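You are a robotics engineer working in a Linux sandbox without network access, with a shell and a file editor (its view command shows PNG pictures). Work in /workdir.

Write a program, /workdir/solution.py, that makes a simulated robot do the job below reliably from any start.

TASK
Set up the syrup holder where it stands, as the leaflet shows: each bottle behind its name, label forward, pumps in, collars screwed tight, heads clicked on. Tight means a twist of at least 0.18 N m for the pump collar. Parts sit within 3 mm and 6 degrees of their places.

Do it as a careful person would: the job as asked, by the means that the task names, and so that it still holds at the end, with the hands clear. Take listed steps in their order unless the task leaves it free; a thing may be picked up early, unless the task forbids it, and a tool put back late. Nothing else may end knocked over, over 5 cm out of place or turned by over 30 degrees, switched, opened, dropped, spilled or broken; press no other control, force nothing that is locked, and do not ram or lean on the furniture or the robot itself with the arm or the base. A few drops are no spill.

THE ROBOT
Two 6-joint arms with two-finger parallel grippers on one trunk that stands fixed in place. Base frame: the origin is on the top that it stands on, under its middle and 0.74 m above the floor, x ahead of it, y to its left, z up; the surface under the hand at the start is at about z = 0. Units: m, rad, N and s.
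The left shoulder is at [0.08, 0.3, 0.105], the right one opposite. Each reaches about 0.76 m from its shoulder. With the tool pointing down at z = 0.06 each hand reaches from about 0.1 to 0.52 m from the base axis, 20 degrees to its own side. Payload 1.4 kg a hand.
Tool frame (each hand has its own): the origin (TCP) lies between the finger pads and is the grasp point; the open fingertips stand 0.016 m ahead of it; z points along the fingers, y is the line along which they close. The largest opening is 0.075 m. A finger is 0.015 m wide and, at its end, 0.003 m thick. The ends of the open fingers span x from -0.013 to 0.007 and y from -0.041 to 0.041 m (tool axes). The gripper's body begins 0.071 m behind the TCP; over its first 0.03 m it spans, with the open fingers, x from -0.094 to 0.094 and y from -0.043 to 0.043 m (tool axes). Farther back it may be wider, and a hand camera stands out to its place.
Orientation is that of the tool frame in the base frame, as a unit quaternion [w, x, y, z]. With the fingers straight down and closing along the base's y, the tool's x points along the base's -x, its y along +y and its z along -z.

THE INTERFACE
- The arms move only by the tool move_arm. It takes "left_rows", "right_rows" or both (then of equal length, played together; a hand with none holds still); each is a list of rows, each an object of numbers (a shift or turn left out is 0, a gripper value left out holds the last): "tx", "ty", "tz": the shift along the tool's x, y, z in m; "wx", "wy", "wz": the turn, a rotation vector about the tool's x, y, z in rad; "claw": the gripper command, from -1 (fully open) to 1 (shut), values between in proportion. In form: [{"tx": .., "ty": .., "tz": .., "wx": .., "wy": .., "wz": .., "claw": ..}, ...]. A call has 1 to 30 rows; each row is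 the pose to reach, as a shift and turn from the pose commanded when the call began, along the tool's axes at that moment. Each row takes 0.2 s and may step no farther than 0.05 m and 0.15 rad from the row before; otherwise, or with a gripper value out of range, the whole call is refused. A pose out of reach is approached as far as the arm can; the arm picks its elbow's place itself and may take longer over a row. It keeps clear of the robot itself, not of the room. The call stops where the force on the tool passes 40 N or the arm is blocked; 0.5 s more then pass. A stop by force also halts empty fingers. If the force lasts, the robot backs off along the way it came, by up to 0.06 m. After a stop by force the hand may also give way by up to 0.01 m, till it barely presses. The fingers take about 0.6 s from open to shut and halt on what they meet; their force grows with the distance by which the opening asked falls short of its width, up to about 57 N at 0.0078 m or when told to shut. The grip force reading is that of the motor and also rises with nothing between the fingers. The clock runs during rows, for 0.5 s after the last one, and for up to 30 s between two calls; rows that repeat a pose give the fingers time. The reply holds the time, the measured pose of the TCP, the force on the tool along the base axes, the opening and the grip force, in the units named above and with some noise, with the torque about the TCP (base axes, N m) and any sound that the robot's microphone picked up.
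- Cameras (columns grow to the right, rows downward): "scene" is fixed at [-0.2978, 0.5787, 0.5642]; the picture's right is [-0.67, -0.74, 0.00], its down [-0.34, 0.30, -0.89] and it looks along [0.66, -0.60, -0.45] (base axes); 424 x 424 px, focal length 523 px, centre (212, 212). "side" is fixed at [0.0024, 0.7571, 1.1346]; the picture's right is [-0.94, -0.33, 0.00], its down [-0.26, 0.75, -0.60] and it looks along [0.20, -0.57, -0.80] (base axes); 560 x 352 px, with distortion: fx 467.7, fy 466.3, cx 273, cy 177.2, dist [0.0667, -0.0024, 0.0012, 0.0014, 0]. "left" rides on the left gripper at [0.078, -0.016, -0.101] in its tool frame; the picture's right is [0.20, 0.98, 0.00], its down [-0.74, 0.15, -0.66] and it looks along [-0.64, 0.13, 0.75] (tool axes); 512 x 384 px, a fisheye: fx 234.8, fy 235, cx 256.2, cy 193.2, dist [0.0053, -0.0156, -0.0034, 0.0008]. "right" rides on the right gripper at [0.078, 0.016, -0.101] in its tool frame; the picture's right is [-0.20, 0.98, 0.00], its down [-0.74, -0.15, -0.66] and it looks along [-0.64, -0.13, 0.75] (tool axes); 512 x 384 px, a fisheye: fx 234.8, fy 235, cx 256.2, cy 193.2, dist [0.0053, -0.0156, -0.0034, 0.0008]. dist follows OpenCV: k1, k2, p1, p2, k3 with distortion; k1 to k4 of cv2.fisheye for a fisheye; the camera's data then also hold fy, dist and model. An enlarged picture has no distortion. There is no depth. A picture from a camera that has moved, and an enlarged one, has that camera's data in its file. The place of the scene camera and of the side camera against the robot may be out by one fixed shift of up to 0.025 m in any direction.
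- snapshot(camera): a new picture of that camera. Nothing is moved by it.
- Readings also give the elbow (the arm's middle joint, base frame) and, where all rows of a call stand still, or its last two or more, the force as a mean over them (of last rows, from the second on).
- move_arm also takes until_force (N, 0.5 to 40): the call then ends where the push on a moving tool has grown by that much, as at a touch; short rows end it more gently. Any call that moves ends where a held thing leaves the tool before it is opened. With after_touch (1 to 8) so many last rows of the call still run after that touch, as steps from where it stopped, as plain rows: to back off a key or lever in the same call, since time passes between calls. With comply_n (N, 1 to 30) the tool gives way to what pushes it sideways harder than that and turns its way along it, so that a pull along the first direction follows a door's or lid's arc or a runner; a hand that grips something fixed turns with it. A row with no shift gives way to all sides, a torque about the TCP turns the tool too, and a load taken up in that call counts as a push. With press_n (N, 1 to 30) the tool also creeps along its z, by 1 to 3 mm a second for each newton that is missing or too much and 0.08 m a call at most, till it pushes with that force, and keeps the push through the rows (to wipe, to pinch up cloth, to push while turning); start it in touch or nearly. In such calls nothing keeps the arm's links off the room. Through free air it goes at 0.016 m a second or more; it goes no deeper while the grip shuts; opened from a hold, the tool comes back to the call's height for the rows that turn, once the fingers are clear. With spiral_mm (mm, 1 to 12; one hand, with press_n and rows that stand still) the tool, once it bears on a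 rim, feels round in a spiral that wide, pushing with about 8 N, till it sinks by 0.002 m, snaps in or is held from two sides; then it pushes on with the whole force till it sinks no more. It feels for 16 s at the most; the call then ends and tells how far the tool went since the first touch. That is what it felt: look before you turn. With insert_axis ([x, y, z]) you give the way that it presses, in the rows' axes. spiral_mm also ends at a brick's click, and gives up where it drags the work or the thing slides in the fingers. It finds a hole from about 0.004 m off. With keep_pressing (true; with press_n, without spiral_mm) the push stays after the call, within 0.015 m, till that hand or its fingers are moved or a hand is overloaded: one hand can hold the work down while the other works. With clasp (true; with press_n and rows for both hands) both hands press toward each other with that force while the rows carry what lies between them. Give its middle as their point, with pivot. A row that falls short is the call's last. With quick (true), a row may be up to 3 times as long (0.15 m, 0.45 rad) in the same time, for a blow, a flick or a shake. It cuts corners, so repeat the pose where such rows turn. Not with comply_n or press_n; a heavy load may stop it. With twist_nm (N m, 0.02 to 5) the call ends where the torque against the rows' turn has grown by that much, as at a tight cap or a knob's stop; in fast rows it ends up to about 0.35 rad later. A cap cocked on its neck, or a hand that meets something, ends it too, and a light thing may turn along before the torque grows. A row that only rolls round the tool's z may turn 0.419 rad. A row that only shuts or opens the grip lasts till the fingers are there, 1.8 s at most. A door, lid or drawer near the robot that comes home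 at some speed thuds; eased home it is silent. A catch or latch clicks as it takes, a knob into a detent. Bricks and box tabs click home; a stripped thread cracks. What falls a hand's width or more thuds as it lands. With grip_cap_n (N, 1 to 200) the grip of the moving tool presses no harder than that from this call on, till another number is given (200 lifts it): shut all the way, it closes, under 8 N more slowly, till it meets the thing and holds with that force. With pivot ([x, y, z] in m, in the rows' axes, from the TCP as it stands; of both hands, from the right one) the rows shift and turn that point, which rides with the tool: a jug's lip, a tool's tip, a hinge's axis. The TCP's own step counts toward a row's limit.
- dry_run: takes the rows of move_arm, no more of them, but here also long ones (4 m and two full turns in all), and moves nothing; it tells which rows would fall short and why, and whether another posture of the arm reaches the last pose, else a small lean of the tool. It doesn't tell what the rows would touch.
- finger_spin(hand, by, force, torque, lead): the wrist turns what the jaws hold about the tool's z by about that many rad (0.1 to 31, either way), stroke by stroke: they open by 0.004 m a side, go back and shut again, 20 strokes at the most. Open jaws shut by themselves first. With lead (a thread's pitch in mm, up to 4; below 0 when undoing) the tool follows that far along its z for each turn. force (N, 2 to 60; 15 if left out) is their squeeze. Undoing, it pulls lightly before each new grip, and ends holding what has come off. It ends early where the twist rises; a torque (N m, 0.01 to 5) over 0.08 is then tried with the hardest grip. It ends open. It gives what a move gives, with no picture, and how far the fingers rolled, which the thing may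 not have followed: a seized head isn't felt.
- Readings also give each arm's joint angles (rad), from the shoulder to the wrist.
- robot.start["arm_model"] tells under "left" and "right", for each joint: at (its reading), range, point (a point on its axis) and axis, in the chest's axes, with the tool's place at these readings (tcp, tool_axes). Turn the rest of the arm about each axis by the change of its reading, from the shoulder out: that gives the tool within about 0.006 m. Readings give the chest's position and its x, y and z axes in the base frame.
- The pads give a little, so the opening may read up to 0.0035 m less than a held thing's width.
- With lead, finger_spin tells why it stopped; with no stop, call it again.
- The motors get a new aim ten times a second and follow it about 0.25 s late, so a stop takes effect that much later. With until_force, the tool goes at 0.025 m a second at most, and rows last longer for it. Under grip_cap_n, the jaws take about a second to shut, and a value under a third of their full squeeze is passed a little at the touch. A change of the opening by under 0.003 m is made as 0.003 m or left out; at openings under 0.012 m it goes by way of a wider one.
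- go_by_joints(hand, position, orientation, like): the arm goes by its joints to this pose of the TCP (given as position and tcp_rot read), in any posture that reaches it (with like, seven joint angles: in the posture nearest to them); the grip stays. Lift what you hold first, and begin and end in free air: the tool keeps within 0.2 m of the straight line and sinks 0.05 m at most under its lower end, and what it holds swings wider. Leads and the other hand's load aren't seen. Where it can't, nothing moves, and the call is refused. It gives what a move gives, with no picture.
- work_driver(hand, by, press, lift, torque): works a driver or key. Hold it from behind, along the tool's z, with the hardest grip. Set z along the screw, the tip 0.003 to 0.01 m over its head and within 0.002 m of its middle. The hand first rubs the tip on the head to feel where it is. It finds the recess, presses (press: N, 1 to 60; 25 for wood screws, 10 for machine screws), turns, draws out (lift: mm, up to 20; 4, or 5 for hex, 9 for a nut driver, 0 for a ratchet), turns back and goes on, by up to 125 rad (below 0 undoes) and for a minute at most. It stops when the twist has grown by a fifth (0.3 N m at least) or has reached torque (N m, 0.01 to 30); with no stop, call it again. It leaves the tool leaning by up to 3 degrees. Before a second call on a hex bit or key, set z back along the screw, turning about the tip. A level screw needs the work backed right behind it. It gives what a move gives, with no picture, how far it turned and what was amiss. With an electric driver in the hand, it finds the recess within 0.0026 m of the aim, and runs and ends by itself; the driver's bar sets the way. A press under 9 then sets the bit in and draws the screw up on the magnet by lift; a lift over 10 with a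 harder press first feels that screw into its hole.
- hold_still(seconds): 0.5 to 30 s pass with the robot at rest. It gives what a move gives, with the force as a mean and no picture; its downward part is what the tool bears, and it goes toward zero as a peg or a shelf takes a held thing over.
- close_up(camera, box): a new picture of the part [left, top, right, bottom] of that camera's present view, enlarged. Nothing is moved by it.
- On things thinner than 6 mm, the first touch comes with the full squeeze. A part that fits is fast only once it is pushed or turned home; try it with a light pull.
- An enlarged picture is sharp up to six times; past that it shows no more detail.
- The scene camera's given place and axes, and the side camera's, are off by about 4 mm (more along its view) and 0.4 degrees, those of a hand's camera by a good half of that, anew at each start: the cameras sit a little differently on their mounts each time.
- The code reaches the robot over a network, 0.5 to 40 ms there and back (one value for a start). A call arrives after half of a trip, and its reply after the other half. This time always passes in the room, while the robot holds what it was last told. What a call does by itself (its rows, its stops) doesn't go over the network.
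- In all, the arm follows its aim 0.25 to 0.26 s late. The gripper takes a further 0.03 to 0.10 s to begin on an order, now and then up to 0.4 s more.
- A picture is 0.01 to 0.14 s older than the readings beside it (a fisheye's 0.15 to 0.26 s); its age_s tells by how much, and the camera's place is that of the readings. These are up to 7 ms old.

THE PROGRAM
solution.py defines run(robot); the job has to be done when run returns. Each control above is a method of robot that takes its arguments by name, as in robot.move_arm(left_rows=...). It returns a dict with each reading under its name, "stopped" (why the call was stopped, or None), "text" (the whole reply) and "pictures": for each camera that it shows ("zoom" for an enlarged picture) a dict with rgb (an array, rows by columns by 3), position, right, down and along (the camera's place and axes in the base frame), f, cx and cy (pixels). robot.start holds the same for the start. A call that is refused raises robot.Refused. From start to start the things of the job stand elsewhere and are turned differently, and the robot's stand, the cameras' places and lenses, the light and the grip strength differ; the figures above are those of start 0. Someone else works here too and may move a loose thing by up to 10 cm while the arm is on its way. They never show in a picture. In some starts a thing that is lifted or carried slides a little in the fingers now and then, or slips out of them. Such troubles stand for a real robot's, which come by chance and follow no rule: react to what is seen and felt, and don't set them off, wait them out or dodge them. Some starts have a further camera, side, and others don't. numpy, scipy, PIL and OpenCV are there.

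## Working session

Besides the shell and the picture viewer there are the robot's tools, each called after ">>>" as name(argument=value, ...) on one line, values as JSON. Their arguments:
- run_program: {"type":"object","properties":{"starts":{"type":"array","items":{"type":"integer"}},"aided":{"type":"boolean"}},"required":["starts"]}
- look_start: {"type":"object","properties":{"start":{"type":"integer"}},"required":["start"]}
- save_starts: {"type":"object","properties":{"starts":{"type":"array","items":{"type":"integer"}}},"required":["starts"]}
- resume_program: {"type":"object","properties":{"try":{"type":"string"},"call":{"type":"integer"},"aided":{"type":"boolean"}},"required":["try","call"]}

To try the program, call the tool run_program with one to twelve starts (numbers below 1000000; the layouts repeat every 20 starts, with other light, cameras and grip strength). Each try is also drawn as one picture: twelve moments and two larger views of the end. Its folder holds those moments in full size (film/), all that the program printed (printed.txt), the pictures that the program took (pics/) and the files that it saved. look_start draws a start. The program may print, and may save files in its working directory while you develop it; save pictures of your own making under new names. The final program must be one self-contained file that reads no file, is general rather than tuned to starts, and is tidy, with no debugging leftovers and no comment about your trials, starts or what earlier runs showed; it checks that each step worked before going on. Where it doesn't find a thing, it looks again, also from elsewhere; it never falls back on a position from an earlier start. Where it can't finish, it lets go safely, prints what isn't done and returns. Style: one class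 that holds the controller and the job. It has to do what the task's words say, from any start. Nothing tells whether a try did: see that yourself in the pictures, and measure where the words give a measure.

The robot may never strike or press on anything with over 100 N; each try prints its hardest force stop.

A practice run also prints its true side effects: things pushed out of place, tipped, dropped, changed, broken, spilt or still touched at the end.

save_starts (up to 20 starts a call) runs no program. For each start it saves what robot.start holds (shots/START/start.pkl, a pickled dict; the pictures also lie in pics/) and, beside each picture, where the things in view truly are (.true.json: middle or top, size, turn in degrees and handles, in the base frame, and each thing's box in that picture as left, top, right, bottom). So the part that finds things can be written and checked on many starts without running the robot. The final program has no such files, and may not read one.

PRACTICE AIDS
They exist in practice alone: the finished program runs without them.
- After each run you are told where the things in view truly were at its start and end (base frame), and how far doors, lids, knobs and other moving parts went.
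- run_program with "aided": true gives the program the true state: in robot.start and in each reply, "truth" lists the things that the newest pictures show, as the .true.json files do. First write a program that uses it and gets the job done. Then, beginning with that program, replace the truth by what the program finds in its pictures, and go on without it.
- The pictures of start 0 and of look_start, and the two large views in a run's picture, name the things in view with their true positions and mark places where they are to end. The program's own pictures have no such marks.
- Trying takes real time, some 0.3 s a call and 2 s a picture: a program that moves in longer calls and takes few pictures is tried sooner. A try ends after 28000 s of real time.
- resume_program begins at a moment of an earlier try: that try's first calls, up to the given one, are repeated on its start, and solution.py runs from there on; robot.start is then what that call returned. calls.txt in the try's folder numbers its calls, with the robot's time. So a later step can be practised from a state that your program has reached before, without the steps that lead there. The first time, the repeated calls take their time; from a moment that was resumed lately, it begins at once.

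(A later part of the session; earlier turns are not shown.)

```bash
cd /workdir; sed -n 420,830p dev/syrup.py
```

```text
    def add(self, kind, form, parent, pose=np.eye(4), doubt=(0,) * 6):
        thing = Record(at=self.slots(np.zeros(6)), kind=kind, name=kind, shape=form, match=0.0, seen=0, lost=False)
        self.things.append(thing)
        self.attach(thing, parent, pose, doubt)
        return thing

    def attach(self, thing, parent, pose, doubt):
        """Gives a thing a new pose in a parent's frame, known within the doubt (mm and degrees)."""
        thing.parent, thing.pose = parent, pose
        self.cov[thing.at] = self.cov[:, thing.at] = 0
        self.loosen(thing, doubt)
        self.update()

    def loosen(self, thing, doubt):
        """Adds doubt (mm and degrees) to a thing's pose, or to the changing rest of an arm's error."""
        last = slice(thing.at.stop - 6, thing.at.stop)
        self.cov[last, last] += np.diag((np.repeat((MM, DEG), 3) * doubt) ** 2)

    def joint_terms(self, arm, joints, play):
        """What the zero, play, sag and scale of each joint are multiplied by."""
        frames = chain(arm.foot, joints)
        ends = frames[..., :3, 3]
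        pivots = ends - np.einsum("...kij,kj->...ki", frames[..., :3, :3], LINKS)
        axes = np.einsum("...kij,kj->...ki", frames[..., :3, :3], JOINT_AXES)
        weights = 9.8 * np.triu(np.ones((6, 6))) * (LINK_MASSES + arm.load * np.eye(6)[5])
        torque = dot(cross(weights @ ends - weights.sum(1)[:, None] * pivots, -Z), axes)
        return np.stack(np.broadcast_arrays(1.0, play, torque, joints - USUAL_JOINTS), -2)

    def update(self):
        """Works out each world pose, and the twist that it makes when the filter's state changes."""
        for arm in self.arms.values():
            terms = self.joint_terms(arm, arm.joints, arm.play)
            at_foot, at_tool, rest = arm.error[24:].reshape(3, 6)
            foot = nudged(arm.foot, at_foot)
            frames = chain(foot, arm.joints + (terms * arm.error[:24].reshape(4, 6)).sum(0))
            arm.world = nudged(frames[-1] @ frame(at_tool[:3], at_tool[3:]), rest)
            axes = np.einsum("kij,kj->ki", frames[:, :3, :3], JOINT_AXES)
            joints = np.hstack([cross(np.vstack([foot[:3, 3], frames[:-1, :3, 3]]), axes), axes]).T
            arm.moves = np.zeros((6, len(self.cov)))
            arm.moves[:, arm.at] = np.hstack([joints * term for term in terms] + [
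                twists(foot, np.eye(3)), twists(arm.world, arm.world[:3, :3]), twists(arm.world, np.eye(3))])
            for side, finger in arm.fingers.items():
                finger.pose = frame(side * arm.width / 2 * Y)
        for thing in sorted(self.things, key=lambda thing: len(self.lineage(thing))):
            base = thing.parent.world if thing.parent else np.eye(4)
            thing.world = base @ thing.pose
            thing.moves = thing.parent.moves.copy() if thing.parent else np.zeros((6, len(self.cov)))
            thing.moves[:, thing.at] = twists(thing.world, base[:3, :3])

    def lineage(self, thing):
        return [thing] + self.lineage(thing.parent) if thing else []

    def shift(self, step):
        for arm in self.arms.values():
            arm.error = arm.error + step[arm.at]
        for thing in self.things:
            thing.pose = nudged(thing.pose, step[thing.at])
        self.update()

    def note(self, reply):
        """Takes in a reply's readings. What was known of an arm's rest error fades as it moves."""
        self.reply = reply
        for hand, arm in self.arms.items():
            w, *xyz = reply[hand + "_tcp_rot"]
            arm.read = frame(reply[hand + "_position"], Rotation.from_quat([*xyz, w]).as_rotvec())
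            arm.width = reply[hand + "_gripper_width"]
            joints = joints_for(arm.foot, arm.read)
            kept = np.exp(-np.linalg.norm(joints - arm.joints) / 0.4)
            rest = slice(arm.at.stop - 6, arm.at.stop)
            self.cov[rest] *= kept
            self.cov[:, rest] *= kept
            self.cov[rest, rest] += (1 - kept ** 2) * np.diag(ARM_DOUBT[-6:] ** 2)
            arm.error[-6:] *= kept
            arm.joints = joints
        self.update()

    # ------------------------------------------------------------ seeing

    def picture(self, arm, target=None, radius=0.05):
        """A whole picture of a hand's camera, or a close-up of a ball round the target."""
        if target is None:
            taken = self.robot.snapshot(camera=arm.hand)["pictures"][arm.hand]
        else:
            point = carried(inverse(arm.camera.world), target[None])[0]
            half = np.clip(arm.lens.focal[0] * radius / np.linalg.norm(point), 45, 100)
            size = np.array(arm.lens.image.shape[1::-1])
            middle = np.clip(pixels(arm.lens, point), half + 2, size - half - 2)
            box = [int(side) for side in (*(middle - half), *(middle + half))]
            taken = self.robot.close_up(camera=arm.hand, box=box)["pictures"]["zoom"]
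        view = Record(arm=arm, pose=arm.camera.world, fisheye=taken["dist"] if target is None else None,
                      focal=np.array([taken["f"], taken.get("fy", taken["f"])]),
                      centre=np.array([taken["cx"], taken["cy"]]) - 0.5,
                      image=cv2.GaussianBlur(np.log(taken["rgb"].astype(np.float32) + 20), (0, 0), 0.6))
        covered = np.zeros(view.image.shape[:2], np.uint8)
        for thing in (arm.parts[1], *arm.fingers.values()):
            for part in thing.shape.solids:
                points = carried(inverse(view.pose) @ thing.world, part.skin)
                at = pixels(view, points[points[:, 2] > 0.01])
                if len(at):
                    cv2.fillConvexPoly(covered, cv2.convexHull(np.int32(at)), 1)
        view.covered = cv2.dilate(covered, np.ones((7, 7))) > 0
        if target is None:
            arm.lens = view
        return view

    def outline(self, view, things):
        """The edge points of these things that should show in a view: their owners and their data."""
        eye, owners, edges = view.pose[:3, 3], [], []
        for number, thing in enumerate(things):
            own = moved(thing.shape.edges, thing.world)
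            visible = showing(own, eye) & framed(view, pixels(view, carried(inverse(view.pose), own[:, 0])))
            owners.append(np.full(visible.sum(), number))
            edges.append(thing.shape.edges[visible])
        owners, edges = np.concatenate(owners), np.concatenate(edges)
        points = carried(np.array([thing.world for thing in things])[owners], edges[:, :1])[:, 0]
        way = unit(eye - points)
        hidden, dark = np.zeros(len(points), bool), (edges[:, 5] == DARK).all(1)
        for thing in self.things:
            own = owners == (things.index(thing) if thing in things else -1)
            for part in thing.shape.solids:
                if part.opaque and not thing.lost and thing is not view.arm.camera:
                    middle = carried(thing.world, part.middle[None])[0] - eye
                    k = np.nonzero(middle @ middle - (way @ middle) ** 2 < (part.radius + 2 * MM) ** 2)[0]
                    if len(k):  # a dark outline also vanishes before something dark
                        offsets = np.where(dark[k] & (part.tint == DARK), -0.15, np.where(own[k], 0, 4 * MM))
                        local = carried(inverse(thing.world), np.vstack([points[k] + way[k] * offsets[:, None], eye]))
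                        hidden[k] |= pierces(part, local[:-1], local[-1:], np.where(own[k], -0.3, 1.5) * MM)
        return owners[~hidden], edges[~hidden]

    def sightings(self, view, things, owners, edges, widest):
        """Finds the edge points in a view: their offsets in pixels, and how these follow the filter's state."""
        to_camera = inverse(view.pose)
        worlds = np.array([thing.world for thing in things])[owners]
        points = carried(worlds, edges[:, :1])[:, 0]
        at = pixels(view, carried(to_camera, points))
        slope = (pixels(view, carried(to_camera, points[:, None] + 1e-5 * np.eye(3))) - at[:, None]) / 1e-5
        along, outward = np.einsum("nij,naj->ani", worlds[:, :3, :3], edges[:, (1, 4)])
        normal = unit(np.einsum("ni,nij->nj", along, slope))[:, ::-1] * (1, -1)
        gain = np.einsum("nij,nj->ni", slope, normal)
        sign = np.sign(dot(gain, outward))[:, None]
        normal, gain = normal * sign, gain * sign
        moves = np.array([thing.moves - view.arm.camera.moves for thing in things])
        rows = np.einsum("ni,nik->nk", np.hstack([gain, cross(points, gain)]), moves[owners])
        noise = np.hypot(0.4, 0.2 * MM * np.linalg.norm(gain, axis=1))
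        window = np.maximum(np.minimum(3 * np.sqrt(dot(rows @ self.cov, rows)), widest), 0) + 3 * noise
        offset, strength = nearest_edges(view, at, normal, edges[:, 5], window)
        weight = np.clip((strength - 0.012) / 0.03, 0, 1) / noise ** 2
        weight *= np.minimum(1, 25 / np.maximum(np.bincount(owners, strength > 0.02), 1))[owners]
        return Record(owners=owners, rows=rows, offset=offset, weight=weight, noise=noise, window=window, at=at,
                      normal=normal, strength=strength)

    def fit(self, view, things, start=None, widest=25, least=0.0):
        """Corrects the filter by the things' outlines, unless less than the least share of them matches."""
        size = len(self.cov)
        prior = np.pad(self.cov, (0, len(things)))
        prior[size:, size:] = 0.5 ** 2 * np.eye(len(things))  # each outline may show swollen or shrunk
        total = np.pad(np.zeros(size) if start is None else start, (0, len(things)))
        self.shift(total)
        for stage in range(5):
            view.pose = view.arm.camera.world
            if stage % 2 == 0:
                owners, edges = self.outline(view, things)
            if not len(owners):
                break
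            seen = self.sightings(view, things, owners, edges, widest * 0.45 ** stage)
            rows = np.hstack([seen.rows, np.eye(len(things))[owners]])
            wanted = seen.offset + seen.rows @ total[:size]
            before, spread = total, prior @ rows.T
            for scale in (0.8, 0.55, 0.4):
                weight = seen.weight / (1 + ((wanted - rows @ total) / (scale * seen.window + seen.noise)) ** 2) ** 2
                system = np.eye(len(prior)) + spread @ (weight[:, None] * rows)
                total = np.linalg.solve(system, spread @ (weight * wanted))
            self.shift(total - before)
        matched = np.zeros(0, bool)
        if len(owners):
            matched = (seen.strength > 0.02) & (abs(wanted - rows @ total) < 2.5 * seen.noise)
            view.found, view.matched = seen, matched
        for number, thing in enumerate(things):
            thing.seen = np.sum(owners == number)
            thing.match = matched[owners == number].sum() / max(thing.seen, 1)
        good = matched.sum() > least * len(matched)
        if good:
            after = np.linalg.solve(system, prior)[:size, :size]
            self.cov = (after + after.T) / 2
        else:
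            self.shift(-total)
        view.pose = view.arm.camera.world
        return good

    def likeness(self, views, edges, poses, reach, points=100):
        """How well a shape's outline fits at each pose, in the views that have it in sight."""
        stride = showing(edges, carried(inverse(poses[0]), views[0].pose[None, :3, 3])[0]).sum() / points
        edges = edges[np.arange(len(edges)) * 0.618 % 1 * stride < 1]
        total, sight = sum(contrast(view, edges, poses, reach) for view in views)
        return total / (0.6 * sight + 0.4 * len(views))

    def refine(self, views, edges, pose, spread, reach, draws=300):
        """The best pose near a given one. The spread turns unit random numbers into nudges."""
        best, scatter = np.zeros((1, spread.shape[1])), 1.3 * np.eye(spread.shape[1])
        for stage in range(7):
            count = draws * (3 if stage == 0 else 1)
            tried = np.vstack([best, np.resize(best, (count, len(scatter)))
                               + self.random.standard_normal((count, len(scatter))) @ scatter.T])
            scores = self.likeness(views, edges, nudged(pose, tried @ spread.T), max(reach * 0.62 ** stage, 2.5 * MM))
            best = tried[np.argsort(0.004 * dot(tried, tried) - scores)[:draws // 12]]
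            scatter = np.linalg.cholesky(0.5 * np.cov(best.T) + 0.1 * scatter @ scatter.T)
        return best[0], scores.max()

    def guess(self, view, things):
        """A step of the filter's state that lays the things' outlines on a view, however unsure the first one is."""
        view.pose, first = view.arm.camera.world, things[0]
        follows = np.linalg.solve(twists(first.world, np.eye(3)), first.moves - view.arm.camera.moves)
        spread = np.linalg.cholesky(follows @ self.cov @ follows.T + 1e-12 * np.eye(6))
        edges = np.concatenate([moved(thing.shape.edges, inverse(first.world) @ thing.world) for thing in things])
        reach = np.clip(np.linalg.norm(spread[:3]), 4 * MM, 20 * MM)
        best, _ = self.refine([view], edges, first.world, spread, reach, round(40 * reach / MM))
        return self.cov @ follows.T @ np.linalg.solve(spread.T, best)

    def look(self, arm, target=None, radius=0.06):
        """Takes a picture and corrects the filter by all that shows in it."""
        view, other = self.picture(arm, target, radius), self.arms[OTHER[arm.hand]]
        self.fit(view, list(arm.fingers.values()), least=0.4)
        for thing in self.things:
            thing.seen = thing.match = 0
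            if thing.parent is self.board and thing.kind != "rack":
                self.loosen(thing, (0.1, 0.1, 0.03, 0.01, 0.01, 0.1))
        known = [thing for thing in self.things if len(thing.shape.edges) and not thing.lost
                 and (thing.kind != "finger" or thing.parent is other and other.held)]
        sure = [thing for thing in known if thing is self.board or self.doubt(thing) < 2.5 * MM]
        view.good = bool(sure) and self.fit(view, sure, least=0.45)
        standing = [thing for thing in sure if self.standing(thing)]
        if standing and not view.good and target is None:
            self.loosen(arm, (3, 3, 3, 1, 1, 1))
            view.good = self.fit(view, sure, self.guess(view, standing), widest=8, least=0.35)
        for thing in known:
            if thing not in sure:
                view.good |= self.rematch(view, thing)
            elif target is not None and thing.kind in GRIPS and thing.seen > 40 and thing.match < 0.65:
                self.rematch(view, thing, self.play_of(thing))
        view.beside_holder = inverse(self.holder.world) @ view.pose
        if view.good and target is not None:
            self.read_names(view)
            for bottle in self.bottles:
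                self.read_label(view, bottle)
        return view

    def doubt(self, thing):
        return np.sqrt(abs(np.diag(self.cov)[thing.at][:3]).max())

    def play_of(self, thing):
        """How far a thing may be from where it is thought to be, without having been moved on purpose."""
        turn = GRIPS[thing.kind].turn
        if thing.parent is self.board:
            return 4, 4, 0, 0, 0, turn
        return (1, 1, 1, 1, 1, turn / 8) if self.standing(thing) else (2, 0.5, 2, 2, 4, 2)

    def rematch(self, view, thing, doubt=(0,) * 6):
        """Searches for a thing near its place, and keeps what is found if that matches better."""
        before = self.cov.copy(), thing.seen, thing.match
        self.loosen(thing, doubt)
        if len(self.outline(view, [thing])[0]) > 25 and self.fit(
                view, [thing], self.guess(view, [thing]), widest=8, least=max(thing.match + 0.08, 0.45)):
            return True
        self.cov, thing.seen, thing.match = before
        return False

    def standing(self, thing):
        return self.lineage(thing)[-1] is self.board

    def read_names(self, view):
        """Gathers the hue of the print on each of the holder's name plates."""
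        eye = carried(inverse(self.holder.world), view.pose[None, :3, 3])[0]
        spots = np.array([[(-36.4 * MM, y + u, z) for u in np.linspace(-0.026, 0.026, 40) for z in (0.019, 0.022)]
                          for y in POCKETS])
        at = pixels(view, carried(inverse(view.pose) @ self.holder.world, spots))
        if framed(view, at).all() and unit(eye - spots[1, 0])[0] < -0.15 and self.holder.match > 0.6:
            self.names += hues(colours(view, at)).mean(1) @ unit(np.array(list(FLAVOURS.values()))).T

    def read_label(self, view, bottle):
        """Gathers for each face of a bottle whether a label shows on it; turns the bottle's frame to the label."""
        if bottle.lost or bottle.seen < 25 or bottle.match < 0.4:
            return
        for face in range(4):
            ghost = Record(at=None, shape=LABEL, world=bottle.world @ about(Z, face * np.pi / 2))
            _, edges = self.outline(view, [ghost])
            if len(edges) > 0.4 * len(LABEL.edges):
                bottle.faces[face] += np.clip(contrast(view, edges, ghost.world[None], 2 * MM)[0, 0] - 0.15, -0.2, 0.3)
        face = np.argmax(bottle.faces)
        bottle.pose, bottle.faces = bottle.pose @ about(Z, face * np.pi / 2), np.roll(bottle.faces, -face)
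        bottle.shape = LABELLED_BOTTLE if bottle.faces[0] > 0.1 else BOTTLE
        self.update()

    def painted(self, view, flavour):
        """A view in which only what has this syrup's colour is light."""
        spots = np.stack(np.meshgrid(np.linspace(-0.14, 0.14, 15), np.linspace(-0.22, 0.22, 21), 0), -1).reshape(-1, 3)
        at = pixels(view, carried(inverse(view.pose) @ self.board.world, spots))
        grey = np.median(hues(colours(view, at))[framed(view, at)], axis=0)
        off = (cv2.GaussianBlur(hues(view.image), (0, 0), 1) - grey - FLAVOURS[flavour]) / (0.05, 0.08)
        return Record(**{**vars(view), "image": np.dstack([np.exp(-dot(off, off)).astype(np.float32)] * 3)})

    def find(self, thing, views):
        """Searches the views for the board, or for a loose thing on or beside it."""
        for view in views:
            view.pose = self.holder.world @ view.beside_holder
        spots = np.stack(np.meshgrid(np.arange(-0.24, 0.24, 0.008), np.arange(-0.34, 0.34, 0.008), 0), -1).reshape(-1, 3)
        edges, coarse_views = thing.shape.edges, views
        if thing is self.board:
            poses, turns, coarse = self.holder.world @ frame(spots[::3] / 1.5), np.arange(-20, 21, 4), edges
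        else:
            spots[:, 2] = -BOARD_TOP * (abs(spots[:, :2]) > (0.145, 0.23)).any(1)
            poses, turns = self.board.world @ frame(spots), np.arange(0, 360, 10)
            others = [other for other in self.obstacles(thing) if other is not self.board]
            poses = poses[gaps(raised(poses, 16 * MM)[:, None, :3, 3], others) > GRIPS[thing.kind].radius - 3 * MM]
            coarse = np.concatenate([part.edges for part in thing.shape.solids[:2]])
        if thing.kind == "bottle":
            coarse_views, coarse[:, 5] = [self.painted(view, thing.name) for view in views], LIGHT
        scores = self.likeness(coarse_views, coarse, poses, 7 * MM, 120 if thing is self.board else 24)
        poses = poses[np.argmax(scores)] @ about(Z, turns * DEG)
        pose = poses[np.argmax(self.likeness(views, edges, poses, 4 * MM))]
        spread = np.diag([4 * MM, 4 * MM, 0, 0, 0, 12 * DEG])[:, (0, 1, 5)]
        pose = nudged(pose, spread @ self.refine(views, edges, pose, spread, 5 * MM, 120)[0])
        thing.lost = scores.max() < 0.1
        thing.score = scores.max()
        if thing is self.board:
            self.shift(self.step_to(self.holder, inverse(pose) @ self.holder.world))
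            for part in self.things:
                if part.kind in ("rack", "pump"):
                    part.lost = thing.lost
        else:
            self.attach(thing, self.board, inverse(self.board.world) @ pose, (4, 4, 0.2, 0.1, 0.1, GRIPS[thing.kind].turn))

    def step_to(self, thing, pose):
        """The likeliest step of the filter's state that gives a thing this pose in its parent's frame."""
        own = self.cov[thing.at, thing.at] + 1e-12 * np.eye(6)
        return self.cov[:, thing.at] @ np.linalg.solve(own, between(thing.pose, pose) * (1, 1, 0, 0, 0, 1))

    # ------------------------------------------------------------ planning

    def obstacles(self, *but):
        return [thing for thing in self.things if not thing.lost and thing not in but
                and (thing.kind == "room" or self.standing(thing))]

    def cloud(self, arm, poses, width, load=None):
        """Points on the hand, the forearm and a load (shape and pose in the tool), for each tool pose."""
        parts = [(part.shape, part.pose) for part in arm.parts[:3]] + ([load] if load else [])
        parts += [(form, frame(side * width / 2 * Y)) for side, form in FINGERS.items()]
        hand = np.vstack([carried(pose, form.skin) for form, pose in parts])
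        return np.hstack([carried(poses, hand), carried(chain(arm.foot, joints_for(arm.foot, poses))[:, 2], FOREARM)])

    def load(self, arm):
        return arm.held and (arm.held.shape, arm.held.pose)

    def room_for(self, arm, poses, width, load=None, but=()):
        """How near the arm comes to anything that stands on the table, at each pose."""
        points = self.cloud(arm, poses, width, load)
        return np.minimum(gaps(points, self.obstacles(*but)), points[..., 2].min(1))

    def apart(self, arm, poses, width, load=None, others=()):
        """How near the arm comes at each pose to the other arm, as it stands or at one of the other poses."""
        other = self.arms[OTHER[arm.hand]]
        tree = cKDTree(self.cloud(other, np.array([other.world, *others]), other.width, self.load(other))[:, ::4].reshape(-1, 3))
        return tree.query(self.cloud(arm, poses, width, load)[:, ::3], distance_upper_bound=0.08)[0].min(1)

    def reaches(self, arm, poses):
        return slack(self.readings_for(arm, poses))

    def route(self, arm, goal, width):
        """Poses to a goal that keep clear of everything, or None. A held thing stays upright."""
        ends, load = np.array([arm.world, goal]), self.load(arm)

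        def room(poses):
            return np.minimum(self.room_for(arm, poses, width, load), self.apart(arm, poses, width, load) - 0.02)

        def tour(stops, counts):
            joints = joints_for(arm.foot, stops)
            path = chain(arm.foot, np.vstack([*map(np.linspace, joints, joints[1:], counts)]))[:, -1]
            if load:
                turn = path @ inverse(goal)
                path = about(Z, np.arctan2(turn[:, 1, 0] - turn[:, 0, 1], turn[:, 0, 0] + turn[:, 1, 1])) @ goal
                path[:, :3, 3] = np.vstack([*map(np.linspace, stops[:, :3, 3], stops[1:, :3, 3], counts)])
            return path

        def margin(path, least):
            """The room that a path keeps; close to its ends it only has to gain on the room there."""
            travel = np.linalg.norm(between(ends[:, None], path) * (1, 1, 1, 0.1, 0.1, 0.1), axis=-1)
            enough, kept = (end_room[:, None] - 2 * MM + 0.15 * travel).min(0), 0.05
            for k in range(min(4, len(path))):
                if kept > least:
                    found = room(path[k::4])
                    kept = found[found < enough[k::4]].min(initial=kept)
            return kept

        direct, end_room, best = tour(ends, [11]), room(ends), Record(margin=-1, stops=[], path=None)
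        for attempt in range(200):
            picks = ([], [0, 10], [0], [10])[attempt] if attempt < 4 else sorted(self.random.integers(0, 11, attempt % 2 + 1))
            stops, wander = raised(direct[picks], 0.015 if load else 0.05), float(attempt > 3)
            if not load and attempt % 4 > 1:
                stops = stops @ about(Y, -0.3)
            if attempt > 20 and attempt % 3 and len(best.stops):
                stops, wander = best.stops, 0.3
            stops = nudged(stops, wander * self.random.standard_normal((len(stops), 6)) * (0.05, 0.05, 0.025, 0, 0, 0.3))
            if slack(joints_for(arm.foot, stops)).min(initial=1) < 0.1:
                continue
            corners = np.array([arm.world, *stops, goal])
            path = tour(corners, np.int32(abs(np.diff(joints_for(arm.foot, corners), axis=0)).max(1) / 0.04 + 3))[1:]
            if self.reaches(arm, path).min() > min(0.02, self.reaches(arm, ends).min() - 0.01):
                best = max(best, Record(margin=margin(path, best.margin), stops=stops, path=path), key=lambda way: way.margin)
            if best.margin > 0.02 - 0.07 * MM * attempt:
                return best.path
        return None
```

```bash
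cd /workdir; sed -n 830,1216p dev/syrup.py
```

```text
        return None

    def grasps(self, thing):
        """The tool's poses in a thing's frame, by azimuth and tilt."""
        grip = GRIPS[thing.kind]
        return leaning(grip.height * Z, AZIMUTHS[:, None], np.multiply(grip.tilts, DEG)) @ inverse(PINCH)

    def opening(self, thing):
        return 2 * GRIPS[thing.kind].radius + 16 * MM

    def merits(self, arm, thing, pose, roughly=False):
        """How well each grasp can take a thing from this pose or leave it there; below zero it cannot."""
        tools = pose @ self.grasps(thing)
        stages = np.array([tools, backed(tools, STANDOFF / 2), backed(tools, STANDOFF), raised(tools, GRIPS[thing.kind].lift)])
        merit = np.minimum(self.reaches(arm, stages).min(0) - 0.07, 0.25) * 4
        if thing.kind == "head":
            merit[abs(np.sin(AZIMUTHS)) > 0.55] = -1
        for stage in [] if roughly else stages:
            room = self.room_for(arm, stage[merit > 0], self.opening(thing), but=(thing, self.board))
            merit[merit > 0] = np.minimum(merit[merit > 0], (room - 2 * MM) / (8 * MM))
        return merit + 0.02 * np.cos(AZIMUTHS[:, None] + rotvec(pose)[2] + SIDE[arm.hand] * 0.7) - 0.02

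    def plans(self, thing, goal):
        """Ways to bring a thing to a goal in one grasp, the best first."""
        plans, grasps = [], self.grasps(thing)
        for arm in self.arms.values():
            here, there = self.merits(arm, thing, thing.world), self.merits(arm, thing, goal)
            stretch = sum(np.linalg.norm((pose - arm.foot)[:2, 3]) for pose in (thing.world, goal))
            for index in zip(*np.nonzero(here > 0)):
                turn = 0 if GRIPS[thing.kind].turn else np.argmax(there[:, index[1]]) - index[0]
                pair = here[index], there[index[0] + turn, index[1]]
                if min(pair) > 0:
                    plans.append(Record(merit=min(pair) * (1 + 0.1 * max(pair)) - stretch, arm=arm, grasp=grasps[index],
                                        goal=goal @ about(Z, turn * AZIMUTHS[1])))
        return sorted(plans, key=lambda plan: -plan.merit)

    def stopover(self, thing, goal):
        """A free place on the board where a thing can be set down, turned so that it can go on to its goal."""
        level = frame(turn=rotvec(inverse(self.board.world) @ goal) * Z)
        spots = [thing.pose[:3, 3] * (1, 1, 0)] + [(x, y, 0) for x in np.arange(-0.11, 0.12, 0.022)
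                                                   for y in np.arange(-0.19, 0.2, 0.027)]
        poses = (self.board.world @ frame(spots) @ level)[:, None] @ about(Z, AZIMUTHS)
        room = gaps(carried(poses.reshape(-1, 4, 4), thing.shape.skin[::5]), self.obstacles(thing, self.board))
        room = room.reshape(poses.shape[:2])
        ends = [[self.merits(arm, thing, pose) for arm in self.arms.values()] for pose in (thing.world, goal)]
        apart = abs((np.arange(36)[:, None] - np.arange(36) + 18) % 36 - 18)

        def worth(k, roughly):
            middle = np.array([self.merits(arm, thing, poses[k, 0], roughly) for arm in self.arms.values()])
            first, second = ([np.minimum(end, np.roll(middle, -turn, 1)).max() for turn in range(36)] for end in ends)
            onward = (np.array(second) * (np.array(second) > 0) - (np.array(second) <= 0) * 9 - 0.3 * apart).max(1)
            value = np.minimum(np.minimum(first, onward), (room[k] - 8 * MM) / (15 * MM)) - 0.01 * apart[0]
            value -= 0.5 * np.linalg.norm(poses[k, 0, :3, 3] - thing.world[:3, 3])
            return np.where((np.array(first) > 0) & (room[k] > 10 * MM), value, -99)

        free = sorted(np.nonzero(room.max(1) > 10 * MM)[0], key=lambda k: -worth(k, True).max())[:8]
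        values = np.array([worth(k, False) for k in free])
        return [poses[free[k], values[k].argmax()] for k in np.argsort(-values.max(1)) if values[k].max() > -99]

    def watch(self, arm, spot, busy):
        """Takes the idle hand to where it sees a spot past its fingertips, clear of the other hand's poses."""
        x, y, z, azimuth, tilt = self.random.uniform((0.12, 0, 0.17, -1.7, 0.3), (0.42, 0.45, 0.28, 0.3, 0.9), (3000, 5)).T
        poses = np.array([arm.world, *leaning(np.c_[x, SIDE[arm.hand] * y, z], SIDE[arm.hand] * azimuth, tilt)])
        eyes, ahead = np.swapaxes(carried(poses, np.array([arm.camera.pose[:3, 3], 0.03 * Z])), 0, 1)
        other_eye = (busy[-1] @ self.arms[OTHER[arm.hand]].camera.pose)[:3, 3]
        cost = (np.linalg.norm(spot - eyes, axis=1) + 0.12 * (unit(spot - eyes) @ unit(spot - other_eye)) ** 2
                + 0.25 * np.linalg.norm(unit(spot - eyes) - unit(ahead - eyes), axis=1))
        cost[0] -= 0.05
        poses = poses[np.argsort(cost)]
        for few in np.array_split(poses[self.reaches(arm, poses) > 0.08], 40):
            few = few[self.apart(arm, few, 0.075, others=busy) > 0.06]
            for pose in few[self.room_for(arm, few, 0.075) > 0.025] if len(few) else []:
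                if np.array_equal(pose, arm.world) and arm.width > 0.07:
                    return
                path = self.route(arm, pose, 0.075)
                if path is not None:
                    return self.travel(arm, path, 0.075)
        raise RuntimeError(f"there is no room for the {arm.hand} hand to stand by")

    # ------------------------------------------------------------ moving

    def readings_for(self, arm, poses, play=None):
        """The joint angles to be read when the tool truly is at these poses."""
        at_foot, at_tool, rest = arm.error[24:].reshape(3, 6)
        joints = joints_for(nudged(arm.foot, at_foot), nudged(poses, -rest) @ inverse(frame(at_tool[:3], at_tool[3:])))
        read = joints
        for _ in range(2):
            terms = self.joint_terms(arm, read, arm.play if play is None else play)
            read = joints - (terms * arm.error[:24].reshape(4, 6)).sum(-2)
        return read

    def move(self, arm, poses, claw=None, speed=0.15, **options):
        """Takes the tool through the poses in straight stretches, starting and ending gently."""
        poses = np.array([arm.world, *poses])
        steps = between(poses[:-1], poses[1:])
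        lengths = np.maximum(np.linalg.norm(steps[:, :3], axis=1) / (0.2 * speed),
                             np.linalg.norm(steps[:, 3:], axis=1) / min(0.12, speed)) + 1e-6
        marks = np.r_[0, np.cumsum(lengths)]
        count = int(np.ceil(marks[-1])) + (marks[-1] > 0.3)
        progress = np.cumsum(np.minimum(1, np.minimum(np.arange(count) + 1, count - np.arange(count)) / 2))
        progress *= marks[-1] / progress[-1]
        stretch = np.clip(np.searchsorted(marks, progress) - 1, 0, len(steps) - 1)
        path = nudged(poses[stretch], steps[stretch] * ((progress - marks[stretch]) / lengths[stretch])[:, None])
        plays = [arm.play]
        for change in np.diff([arm.joints, *self.readings_for(arm, path)], axis=0):
            plays.append(np.clip(plays[-1] + change / (0.3 * DEG), -1, 1))
        plays = np.array(plays)
        arm.play = plays[-1]
        return self.send(arm, self.readings_for(arm, path, plays[1:]) + JOINT_LAG * (plays[1:] - plays[0]), claw, **options)

    def send(self, arm, joints, claw=None, **options):
        """Plays rows that lead through these joint angles; tells whether they ran to their end."""
        aims, origin = chain(arm.foot, np.vstack([joints, joints[-1]]))[:, -1], arm.read
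        for first in range(0, len(aims), 30):
            local = inverse(origin) @ aims[first:first + 30]
            rows = [dict(zip(("tx", "ty", "tz", "wx", "wy", "wz"), map(float, row)), **self.claw(claw))
                    for row in np.hstack([local[:, :3, 3], rotvec(local)])]
            self.note(self.robot.move_arm(**{arm.hand + "_rows": rows}, **options))
            if self.reply["stopped"]:
                return False
            origin = origin @ local[-1]
        return True

    def press(self, arm, forces):
        """Pushes straight down with these forces, row by row: each soft joint is aimed as far on as it gives way."""
        heights = (chain(arm.foot, arm.joints + 1e-4 * np.eye(7, 6))[:, -1] @ PINCH)[:, 2, 3]
        levers = (heights[6] - heights[:6]) / 1e-4
        return self.send(arm, arm.joints + np.outer(forces, levers / JOINT_STIFFNESS))

    def claw(self, width):
        return {} if width is None else {"claw": float(np.clip(1 - 2 * width / 0.075, -1, 1))}

    def travel(self, arm, poses, claw=None, speed=0.15):
        """A move that is to meet nothing."""
        if not self.move(arm, poses, claw, speed):
            raise RuntimeError(f"the {arm.hand} hand was stopped: {self.reply['stopped']}")

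    def go(self, arm, goal, claw=None):
        """Goes to a pose by a free way; the other hand makes way where it is needed."""
        other, width = self.arms[OTHER[arm.hand]], claw or arm.width
        crowded = self.apart(arm, goal[None], width, self.load(arm))[0] < 0.045
        path = None if crowded else self.route(arm, goal, width)
        if path is None:
            self.watch(other, goal[:3, 3], nudged(arm.world, np.outer((0.3, 0.6, 1), between(arm.world, goal))))
            path = self.route(arm, goal, width)
        if path is None:
            raise RuntimeError(f"the {arm.hand} hand found no free way")
        self.travel(arm, path, claw)

    def grip(self, arm, width, **options):
        """Opens or shuts the fingers where they are."""
        self.note(self.robot.move_arm(**{arm.hand + "_rows": [self.claw(width)] * 4}, **options))

    def middle(self, thing, pose=None):
        skin = thing.shape.skin
        return carried(thing.world if pose is None else pose, (skin.min(0) + skin.max(0))[None] / 2)[0]

    def inspect(self, arm, thing, target=None):
        """Looks at a thing closely; tells whether it is where it is thought to be."""
        size = np.ptp(thing.shape.skin, axis=0).max()
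        self.look(arm, self.middle(thing) if target is None else target, 0.55 * size + 0.02)
        return thing.seen > 15 and thing.match > 0.4

    def approach(self, arm, thing, grasp, back, tolerance):
        """Brings the open fingers toward a thing, looking and correcting until they are lined up."""
        for _ in range(4):
            self.move(arm, [backed(frame(thing.world[:3, 3]) @ grasp, back)], speed=0.05)
            if not self.inspect(arm, thing):
                raise RuntimeError(f"the {thing.name} is not where it was")
            off = between(arm.world, backed(frame(thing.world[:3, 3]) @ grasp, back))
            if np.linalg.norm(off * (1, 1, 0.45, 0.03, 0.03, 0.03)) < tolerance:
                return

    def pick(self, thing, plan):
        arm, grip = plan.arm, GRIPS[thing.kind]
        grasp = inverse(frame(thing.world[:3, 3])) @ thing.world @ plan.grasp
        ends = np.array([thing.world, plan.goal]) @ plan.grasp
        self.go(arm, backed(ends[0], STANDOFF), self.opening(thing))
        self.watch(self.arms[OTHER[arm.hand]], self.middle(thing, plan.goal) + grip.lift / 2 * Z,
                   [*raised(ends, grip.lift), *ends])
        self.look(arm)
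        self.loosen(thing, np.divide(self.play_of(thing), 4))
        if not self.inspect(arm, thing):
            raise RuntimeError(f"the {thing.name} is not where it was")
        self.approach(arm, thing, grasp, 15 * MM, 4 * MM)
        self.approach(arm, thing, grasp, 0, 2 * MM)
        self.grip(arm, 0)
        if abs(arm.width - 2 * grip.radius + 1.5 * MM) > 4 * MM:
            raise RuntimeError(f"the fingers missed the {thing.name}")
        pose = inverse(arm.world) @ thing.world
        pose[1, 3] -= carried(pose, grip.height * Z[None])[0, 1]
        arm.held, arm.load = thing, grip.mass
        self.attach(thing, arm, pose, (1, 0.3, 1, 1.5, 1.5, 1.5))
        self.move(arm, [raised(arm.world, grip.lift + 0.02 * grip.mass)], speed=0.06)
        self.check_hold(arm)

    def check_hold(self, arm):
        """Sees how the held thing sits in the fingers now."""
        self.loosen(arm.held, (0.7, 0.2, 0.7, 0.5, 2, 0.5))
        if not self.inspect(arm, arm.held):
            raise RuntimeError(f"the {arm.held.name} slipped")

    def holding_at(self, arm, pose):
        """The tool's pose that has the held thing at this pose."""
        return pose @ inverse(arm.held.pose)

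    def carry(self, arm, pose):
        """Takes the held thing to a pose and looks round from there."""
        self.go(arm, self.holding_at(arm, pose))
        self.look(arm)
        self.check_hold(arm)

    def lower(self, arm, goal, height, lead=0.0, tolerance=1.0):
        """Brings the held thing to a height over its goal, and lines up the point of its axis that leads.

        Tells whether it got down to that height.
        """
        thing = arm.held
        for _ in range(6):
            self.move(arm, [self.holding_at(arm, raised(goal(), height))], speed=0.04)
            self.loosen(thing, (0.2, 0.1, 0.2, 0.1, 0.4, 0.2))
            for eye in (arm, self.arms[OTHER[arm.hand]]):
                self.look(eye, self.middle(thing), 0.5 * np.ptp(thing.shape.skin, axis=0).max() + 0.035)
            off = carried(inverse(goal()) @ thing.world, lead * Z[None])[0] - (lead + height) * Z
            if np.hypot(*off[:2]) < tolerance:
                break
        return off[2] < 8 * MM

    def release(self, arm, parent, pose=None, doubt=(1, 1, 0.2, 0.1, 0.1, 2)):
        thing = arm.held
        self.grip(arm, self.opening(thing))
        if pose is None:
            pose = inverse(parent.world) @ thing.world
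            pose = frame(pose[:3, 3] * (1, 1, 0), rotvec(pose) * Z)
        arm.held, arm.load = None, 0.0
        self.attach(thing, parent, pose, doubt)
        self.move(arm, [backed(arm.world, STANDOFF)], speed=0.06)

    # ------------------------------------------------------------ the job

    def viewpoint(self, arm, number):
        (x, y, z, azimuth, tilt), side = VIEWPOINTS[number], SIDE[arm.hand]
        return leaning((x, side * y, z), side * azimuth * DEG, tilt * DEG)

    def rise(self):
        """Lifts both hands out from between whatever stands near them."""
        for arm in self.arms.values():
            x, y, _ = arm.world[:3, 3]
            self.move(arm, [leaning((x - 0.005, y, 0.155), 0, 8 * DEG), leaning((x - 0.03, y, 0.2), 0, 22 * DEG),
                            self.viewpoint(arm, 0)])

    def survey(self):
        """Looks over the table from several places, finds what is lost, and then looks at it closely."""
        views = []
        for arm in self.arms.values():
            for number in (0, 1, 2, 0):
                self.go(arm, self.viewpoint(arm, number))
                views.append(self.look(arm))
        views = [view for view in views if view.good]
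        for thing in (self.board, *self.collars, *self.bottles, *self.heads):
            if thing.lost:
                self.find(thing, views)
        for arm in self.arms.values():
            for number in (1, 2, 0):
                self.go(arm, self.viewpoint(arm, number))
                self.look(arm)
                self.look(arm, self.holder.world[:3, 3], 0.13)
                self.look(arm, np.mean([bottle.world[:3, 3] for bottle in self.bottles], 0) + 0.06 * Z, 0.13)

    def fetch(self, thing, seat):
        """Picks a thing up for its seat, first setting it down turned as often as needed.

        Returns the arm, and the seat turned to suit the grasp.
        """
        for _ in range(6):
            plans = self.plans(thing, seat()) if thing.kind != "bottle" or thing.faces[0] > 0.1 else []
            if plans:
                spin = inverse(seat()) @ plans[0].goal
                self.pick(thing, plans[0])
                return plans[0].arm, lambda: seat() @ spin
            plan = next((plans[0] for stop in self.stopover(thing, seat()) if (plans := self.plans(thing, stop))), None)
            if plan is None:
                break
            stop = inverse(self.board.world) @ plan.goal
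            self.pick(thing, plan)
            self.set_down(plan.arm, lambda: self.board.world @ stop)
        raise RuntimeError(f"no grasp takes the {thing.name} to its place")

    def set_down(self, arm, spot):
        thing = arm.held
        self.carry(arm, raised(spot(), 25 * MM))
        self.lower(arm, spot, 12 * MM)
        self.move(arm, [self.holding_at(arm, raised(spot(), -2 * MM - 0.015 * arm.load))], speed=0.03)
        self.release(arm, self.board)
        self.inspect(arm, thing)

    def put_bottle(self, place):
        bottle, pocket = place.bottle, frame((0, place.y, POCKET_FLOOR))
        arm, seat = self.fetch(bottle, lambda: self.holder.world @ pocket)
        for _ in range(4):
            self.carry(arm, raised(seat(), 48 * MM))
            self.lower(arm, seat, 34 * MM, 0, 1 * MM)
            if self.lower(arm, seat, 14 * MM):
                self.move(arm, [self.holding_at(arm, raised(seat(), -5 * MM))], speed=0.03)
                self.release(arm, self.holder, pocket)
                return self.inspect(arm, bottle)
        raise RuntimeError(f"the {bottle.name} does not go into its pocket")

    def put_pump(self, place):
        pump, neck = place.pump, frame(BOTTLE_TOP * Z)
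        arm, seat = self.fetch(pump, lambda: place.bottle.world @ neck)
        for _ in range(4):
            self.carry(arm, raised(seat(), 135 * MM))
            self.lower(arm, seat, 128 * MM, -121 * MM, 3 * MM)
            if (self.lower(arm, seat, 105 * MM) and self.lower(arm, seat, 52 * MM, -40 * MM, 1.5 * MM)
                    and self.lower(arm, seat, 14 * MM, 0, 1 * MM)):
                self.move(arm, [self.holding_at(arm, raised(seat(), -1 * MM))], speed=0.03)
                self.release(arm, place.bottle, neck, (1, 1, 0.3, 0.5, 0.5, 0))
                return self.inspect(arm, pump)
        raise RuntimeError(f"the pump does not go into the {place.bottle.name}")

    def put_collar(self, place):
        collar, neck = place.collar, frame((COLLAR_SEAT + THREAD_LENGTH) * Z)
        arm, seat = self.fetch(collar, lambda: place.bottle.world @ neck)
        for _ in range(4):
            self.carry(arm, raised(seat(), 59 * MM))
            self.lower(arm, seat, 43 * MM, 0, 1.5 * MM)
            if self.lower(arm, seat, 17 * MM, 0, 1 * MM):
                self.move(arm, [self.holding_at(arm, seat())], speed=0.03)
                self.release(arm, place.bottle, neck, (0.7, 0.7, 3, 2, 2, 0))
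                return self.inspect(arm, collar)
        raise RuntimeError(f"the collar does not go over the pump of the {place.bottle.name}")

    def sweep(self, collar):
        """The arm and the tool poses, relative to a collar's foot, of the best stroke for screwing it on."""
        strokes, azimuths = [], np.arange(180, -181, -10) * DEG
        for arm, tilt in itertools.product(self.arms.values(), (12, 16, 20, 26)):
            grasps = leaning(10.5 * MM * Z, azimuths, tilt * DEG) @ inverse(PINCH)
            tools = frame(collar.world[:3, 3]) @ grasps
            room = self.room_for(arm, tools, COLLAR_OPENING, but=(collar, collar.parent))
            free = (self.reaches(arm, tools) > 0.15) & (room > 6 * MM)
            for first in np.nonzero(free & (self.reaches(arm, backed(tools, STANDOFF)) > 0.05))[0]:
                count = np.argmin([*free[first:first + 14], False])
                worth = count - tilt / 8 + 2 * self.reaches(arm, tools[first:first + count]).min()
                strokes.append(Record(worth=worth, arm=arm, grasps=grasps[first:first + count]))
        if not strokes:
            raise RuntimeError("no hand can turn the collar")
        return max(strokes, key=lambda stroke: stroke.worth)

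    def screw(self, arm, collar, angle, sink, speed):
        """Turns the gripped collar clockwise and follows it down; tells whether the twist stayed low."""
        centre, shares = frame(collar.world[:3, 3]), np.linspace(0, 1, int(angle / 0.17) + 2)[1:]
        poses = raised(centre @ about(Z, -angle * shares) @ inverse(centre) @ arm.world, -sink * np.sqrt(shares))
        return self.move(arm, poses, speed=speed, twist_nm=TIGHT)

    def tighten(self, place):
        collar = place.collar
        stroke = self.sweep(collar)
        arm, grasps = stroke.arm, stroke.grasps
        self.go(arm, backed(frame(collar.world[:3, 3]) @ grasps[0], STANDOFF), COLLAR_OPENING)
        self.watch(self.arms[OTHER[arm.hand]], collar.world[:3, 3], frame(collar.world[:3, 3]) @ grasps[::-3])
        self.inspect(arm, collar)
        self.approach(arm, collar, grasps[0], 15 * MM, 4 * MM)
        for _ in range(16):
            self.approach(arm, collar, grasps[0], 0, 2.5 * MM)
            self.grip(arm, 0)
            start, angle = arm.world, (len(grasps) - 1) * 10 * DEG
            quick = np.clip(THREAD_TURN - 30 * DEG - place.turned, 0, angle)
            loose = ((quick < 0.1 or self.screw(arm, collar, quick, 4 * MM, 0.12))
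                     and (angle - quick < 0.1 or self.screw(arm, collar, angle - quick, 1 * MM, 0.04)))
            for _ in range(0 if loose else 8):
                self.screw(arm, collar, 3 * DEG, 0, 0.04)
                place.twist = self.reply[arm.hand + "_torque"][2]
                if place.twist > TIGHT:
                    break
            turned = -rotvec(arm.world @ inverse(start))[2]
            place.turned += turned
            self.grip(arm, COLLAR_OPENING)
            collar.pose[2, 3] = max(COLLAR_SEAT, collar.pose[2, 3] - THREAD_LENGTH * turned / THREAD_TURN)
            self.loosen(collar, (0.3, 0.3, 1, 0.5, 0.5, 0))
            self.loosen(place.bottle, (0.7, 0.7, 0, 0, 0, 2))
            if place.twist > TIGHT:
                break
            self.move(arm, frame(collar.world[:3, 3]) @ grasps[:max(1, round(turned / (10 * DEG)))][::-1])
            self.inspect(arm, collar)
        self.move(arm, [backed(arm.world, STANDOFF)], speed=0.06)
        self.inspect(arm, collar)
```

```bash
cd /workdir; ls runs/021_start35/ | tr '\n' ' '; tail -40 runs/021_start35/printed.txt; cat mont.py
```

```text
calls.txt film film.png log.pkl pics printed.txt solution.py v003.jpg v004.jpg v006.jpg v008.jpg v011.jpg v013.jpg v014.jpg v016.jpg v017.jpg v019.jpg v020.jpg v022.jpg v023.jpg v025.jpg v026.jpg v030.jpg v033.jpg v034.jpg v036.jpg v038.jpg v041.jpg v043.jpg v044.jpg v046.jpg v047.jpg v049.jpg v050.jpg v052.jpg v053.jpg v055.jpg v056.jpg v058.jpg v059.jpg v063.jpg v066.jpg v067.jpg v069.jpg v071.jpg v074.jpg v076.jpg v077.jpg v079.jpg v080.jpg v082.jpg v083.jpg v085.jpg v086.jpg v088.jpg v089.jpg v091.jpg v092.jpg v096.jpg v098.jpg v100.jpg v102.jpg v107.jpg v109.jpg v114.jpg v116.jpg v121.jpg v123.jpg v128.jpg v130.jpg v135.jpg v137.jpg v143.jpg v145.jpg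 v152.jpg v155.jpg v156.jpg v158.jpg v160.jpg v163.jpg v165.jpg v166.jpg v168.jpg v169.jpg v171.jpg v172.jpg v173.jpg v175.jpg v177.jpg v179.jpg v181.jpg v183.jpg v185.jpg v187.jpg v189.jpg v191.jpg put_bottle 30 bot 264 -1 81 y-90 t0 hol 265 0 25 y-90 t0 0 0 (-43.2 185.2 0.2 | 0.0 0.0 -138.7)
put_pump 63 bot 264 -1 81 y-90 t0 p p 264 0 106 y-77 t0 hol 265 0 25 y-90 t0 0 0 (-43.3 186.1 -0.0 | 0.0 -0.0 -138.7)
put_collar 96 bot 264 -1 81 y-90 t0 p p 265 -1 106 y-78 t0 col 264 -1 150 y119 t0 hol 265 0 25 y-90 t0 0 0 (0.5 0.2 124.5 | 3.0 -2.1 0.0)
   ! 147 move_arm stopped in row 9 (left hand): the torque grew by the amount asked; the commanded pose is now the measured one ['stopped in row 9 (left hand): the torque grew by the amount asked; the commanded pose is now the measured one']
tighten 152 bot 265 0 81 y-93 t0 p p 266 0 106 y-82 t0 col 265 0 143 y108 t0 hol 265 0 25 y-90 t0 0.31 736 (1.1 0.3 117.7 | 2.8 1.4 -0.2)
  move 164 r by [ 33.3 177.2 176.5] 91° off [ 0.3 -1.3  2.3] [ 0.3 -0.2  0. ] F [-2. -6. -4.] w 26.8
  look 165 r W ok pum 83:0.80 hea 35:1.00 held(257.4 4.4 206.2 | -0.3 -0.5 1.6)
  look 166 r Z ok pum 83:0.70 hea 35:1.00 held(257.9 4.6 205.8 | -0.3 -0.2 1.5)
  move 167 r by [ -0.2  -0.4 -13.8] 0° off [ 0.6  1.4 -1.1] [-0.3 -0.2  0. ] F [1. 2. 2.] w 26.8
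  look 168 r Z ok pum 45:0.91 hea 35:1.00 held(258.3 5.5 190.4 | -0.2 0.2 1.5)
  look 169 l Z ok pum 42:0.86 hea 63:0.73 held(257.2 5.4 190.9 | 0.2 0.3 1.6)
  move 170 r by [ 0.1 -1.1  1.3] 0° off [ 0.6  0.  -0.6] [-0.1  0.3 -0.2] F [-1.  1. -0.] w 26.8
  look 171 r Z ok pum 44:0.98 hea 35:1.00 held(257.4 4.7 191.9 | 0.3 0.1 1.4)
  look 172 l Z ok pum 48:0.94 hea 64:0.75 held(257.1 4.8 191.9 | 0.3 -0.1 1.4)
hover bot 265 0 81 y-93 t0 p p 266 0 106 y-82 t0 p h 250 2 202 y-90 t2 col 265 0 143 y108 t0 hol 265 0 25 y-90 t0 F [-1.  1. -0.] (-0.2 0.1 17.7 | 0.3 -0.1 -0.1)
0.011 bot 265 0 81 y-93 t0 p p 266 0 106 y-82 t0 p h 251 1 198 y-90 t1 col 265 0 143 y108 t0 hol 265 0 25 y-90 t0 F [1. 2. 3.] (1.1 -0.6 13.6 | -0.2 -0.6 -0.2)
0.005 bot 265 0 81 y-93 t0 p p 266 0 106 y-82 t0 p h 251 1 198 y-90 t1 col 265 0 143 y108 t0 hol 265 0 25 y-90 t0 F [-0.  0.  5.] (1.1 -0.4 13.6 | -1.0 -0.8 -0.2)
0 bot 266 1 82 y-92 t1 p p 266 2 106 y-81 t1 p h 252 4 198 y-90 t2 col 266 3 144 y109 t1 hol 265 0 25 y-90 t0 F [-2. -0.  9.] (2.2 0.9 13.9 | -1.9 -2.0 0.0)
+F4 bot 266 1 82 y-92 t1 p p 266 2 106 y-81 t1 p h 252 4 198 y-90 t2 col 266 3 144 y109 t1 hol 265 0 25 y-90 t0 F [-3. -3. 11.] (2.2 1.0 13.9 | -2.1 -2.2 -0.0)
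+F4 bot 266 1 82 y-92 t1 p p 267 2 106 y-81 t1 p h 252 3 198 y-90 t2 col 266 3 144 y109 t1 hol 265 0 25 y-90 t0 F [-2. -4. 14.] (2.4 0.4 13.7 | -2.1 -2.2 0.1)
+F4 bot 266 1 81 y-92 t1 p p 267 2 106 y-81 t1 p h 252 3 198 y-89 t2 col 266 2 144 y110 t1 hol 265 0 25 y-90 t0 F [-2. -2. 19.] (2.3 0.2 13.8 | -2.5 -1.0 -0.6)
+F4 bot 266 1 81 y-92 t1 p p 266 1 106 y-81 t1 p h 251 3 197 y-89 t3 col 266 2 143 y110 t1 hol 265 0 25 y-90 t0 F [-2. -2. 23.] (2.2 -1.0 13.2 | -2.1 -0.9 -2.1)
  back bot 266 2 82 y-91 t1 p p 267 2 107 y-80 t1 p h 253 4 198 y-89 t2 col 267 3 144 y110 t1 hol 265 0 25 y-90 t0 F [-2. -0.  8.] (2.5 0.1 13.6 | -1.4 0.7 -4.8)
open bot 265 0 81 y-90 t0 p p 266 0 106 y-79 t0 p h 250 10 191 y-117 t30 col 265 0 143 y111 t0 hol 265 0 25 y-90 t0 F [-1. -0. -0.] (1.3 -0.9 0.7 | -5.7 1.3 -17.5)
dumped /workdir/dev/c_35.pkl at call 233
calls 191 real time 384, in calls 341
import sys
from PIL import Image, ImageDraw
def mont(files,out,cols=3,scale=1.0,label=True):
    ims=[Image.open(f).convert('RGB') for f in files]
    ims=[im.resize((int(im.width*scale),int(im.height*scale)),Image.LANCZOS) for im in ims]
    w=max(i.width for i in ims);h=max(i.height for i in ims)
    rows=(len(ims)+cols-1)//cols
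    W=Image.new('RGB',(w*cols,h*rows))
    d=ImageDraw.Draw(W)
    for i,im in enumerate(ims):
        W.paste(im,((i%cols)*w,(i//cols)*h))
        if label: d.text(((i%cols)*w+2,(i//cols)*h+2),files[i].split('/')[-1],fill=(255,255,0))
    W.save(out)
if __name__=='__main__':
    mont(sys.argv[4:],sys.argv[1],int(sys.argv[2]),float(sys.argv[3]))
```

```bash
cd /workdir; R=runs/021_start35; python mont.py pics/m.png 3 0.8 $R/v166.jpg $R/v171.jpg $R/v172.jpg $R/v173.jpg $R/v177.jpg $R/v191.jpg; python -c "
from PIL import Image; print(Image.open('/workdir/pics/m.png').size)"
```

```text
(1596, 1064)
```

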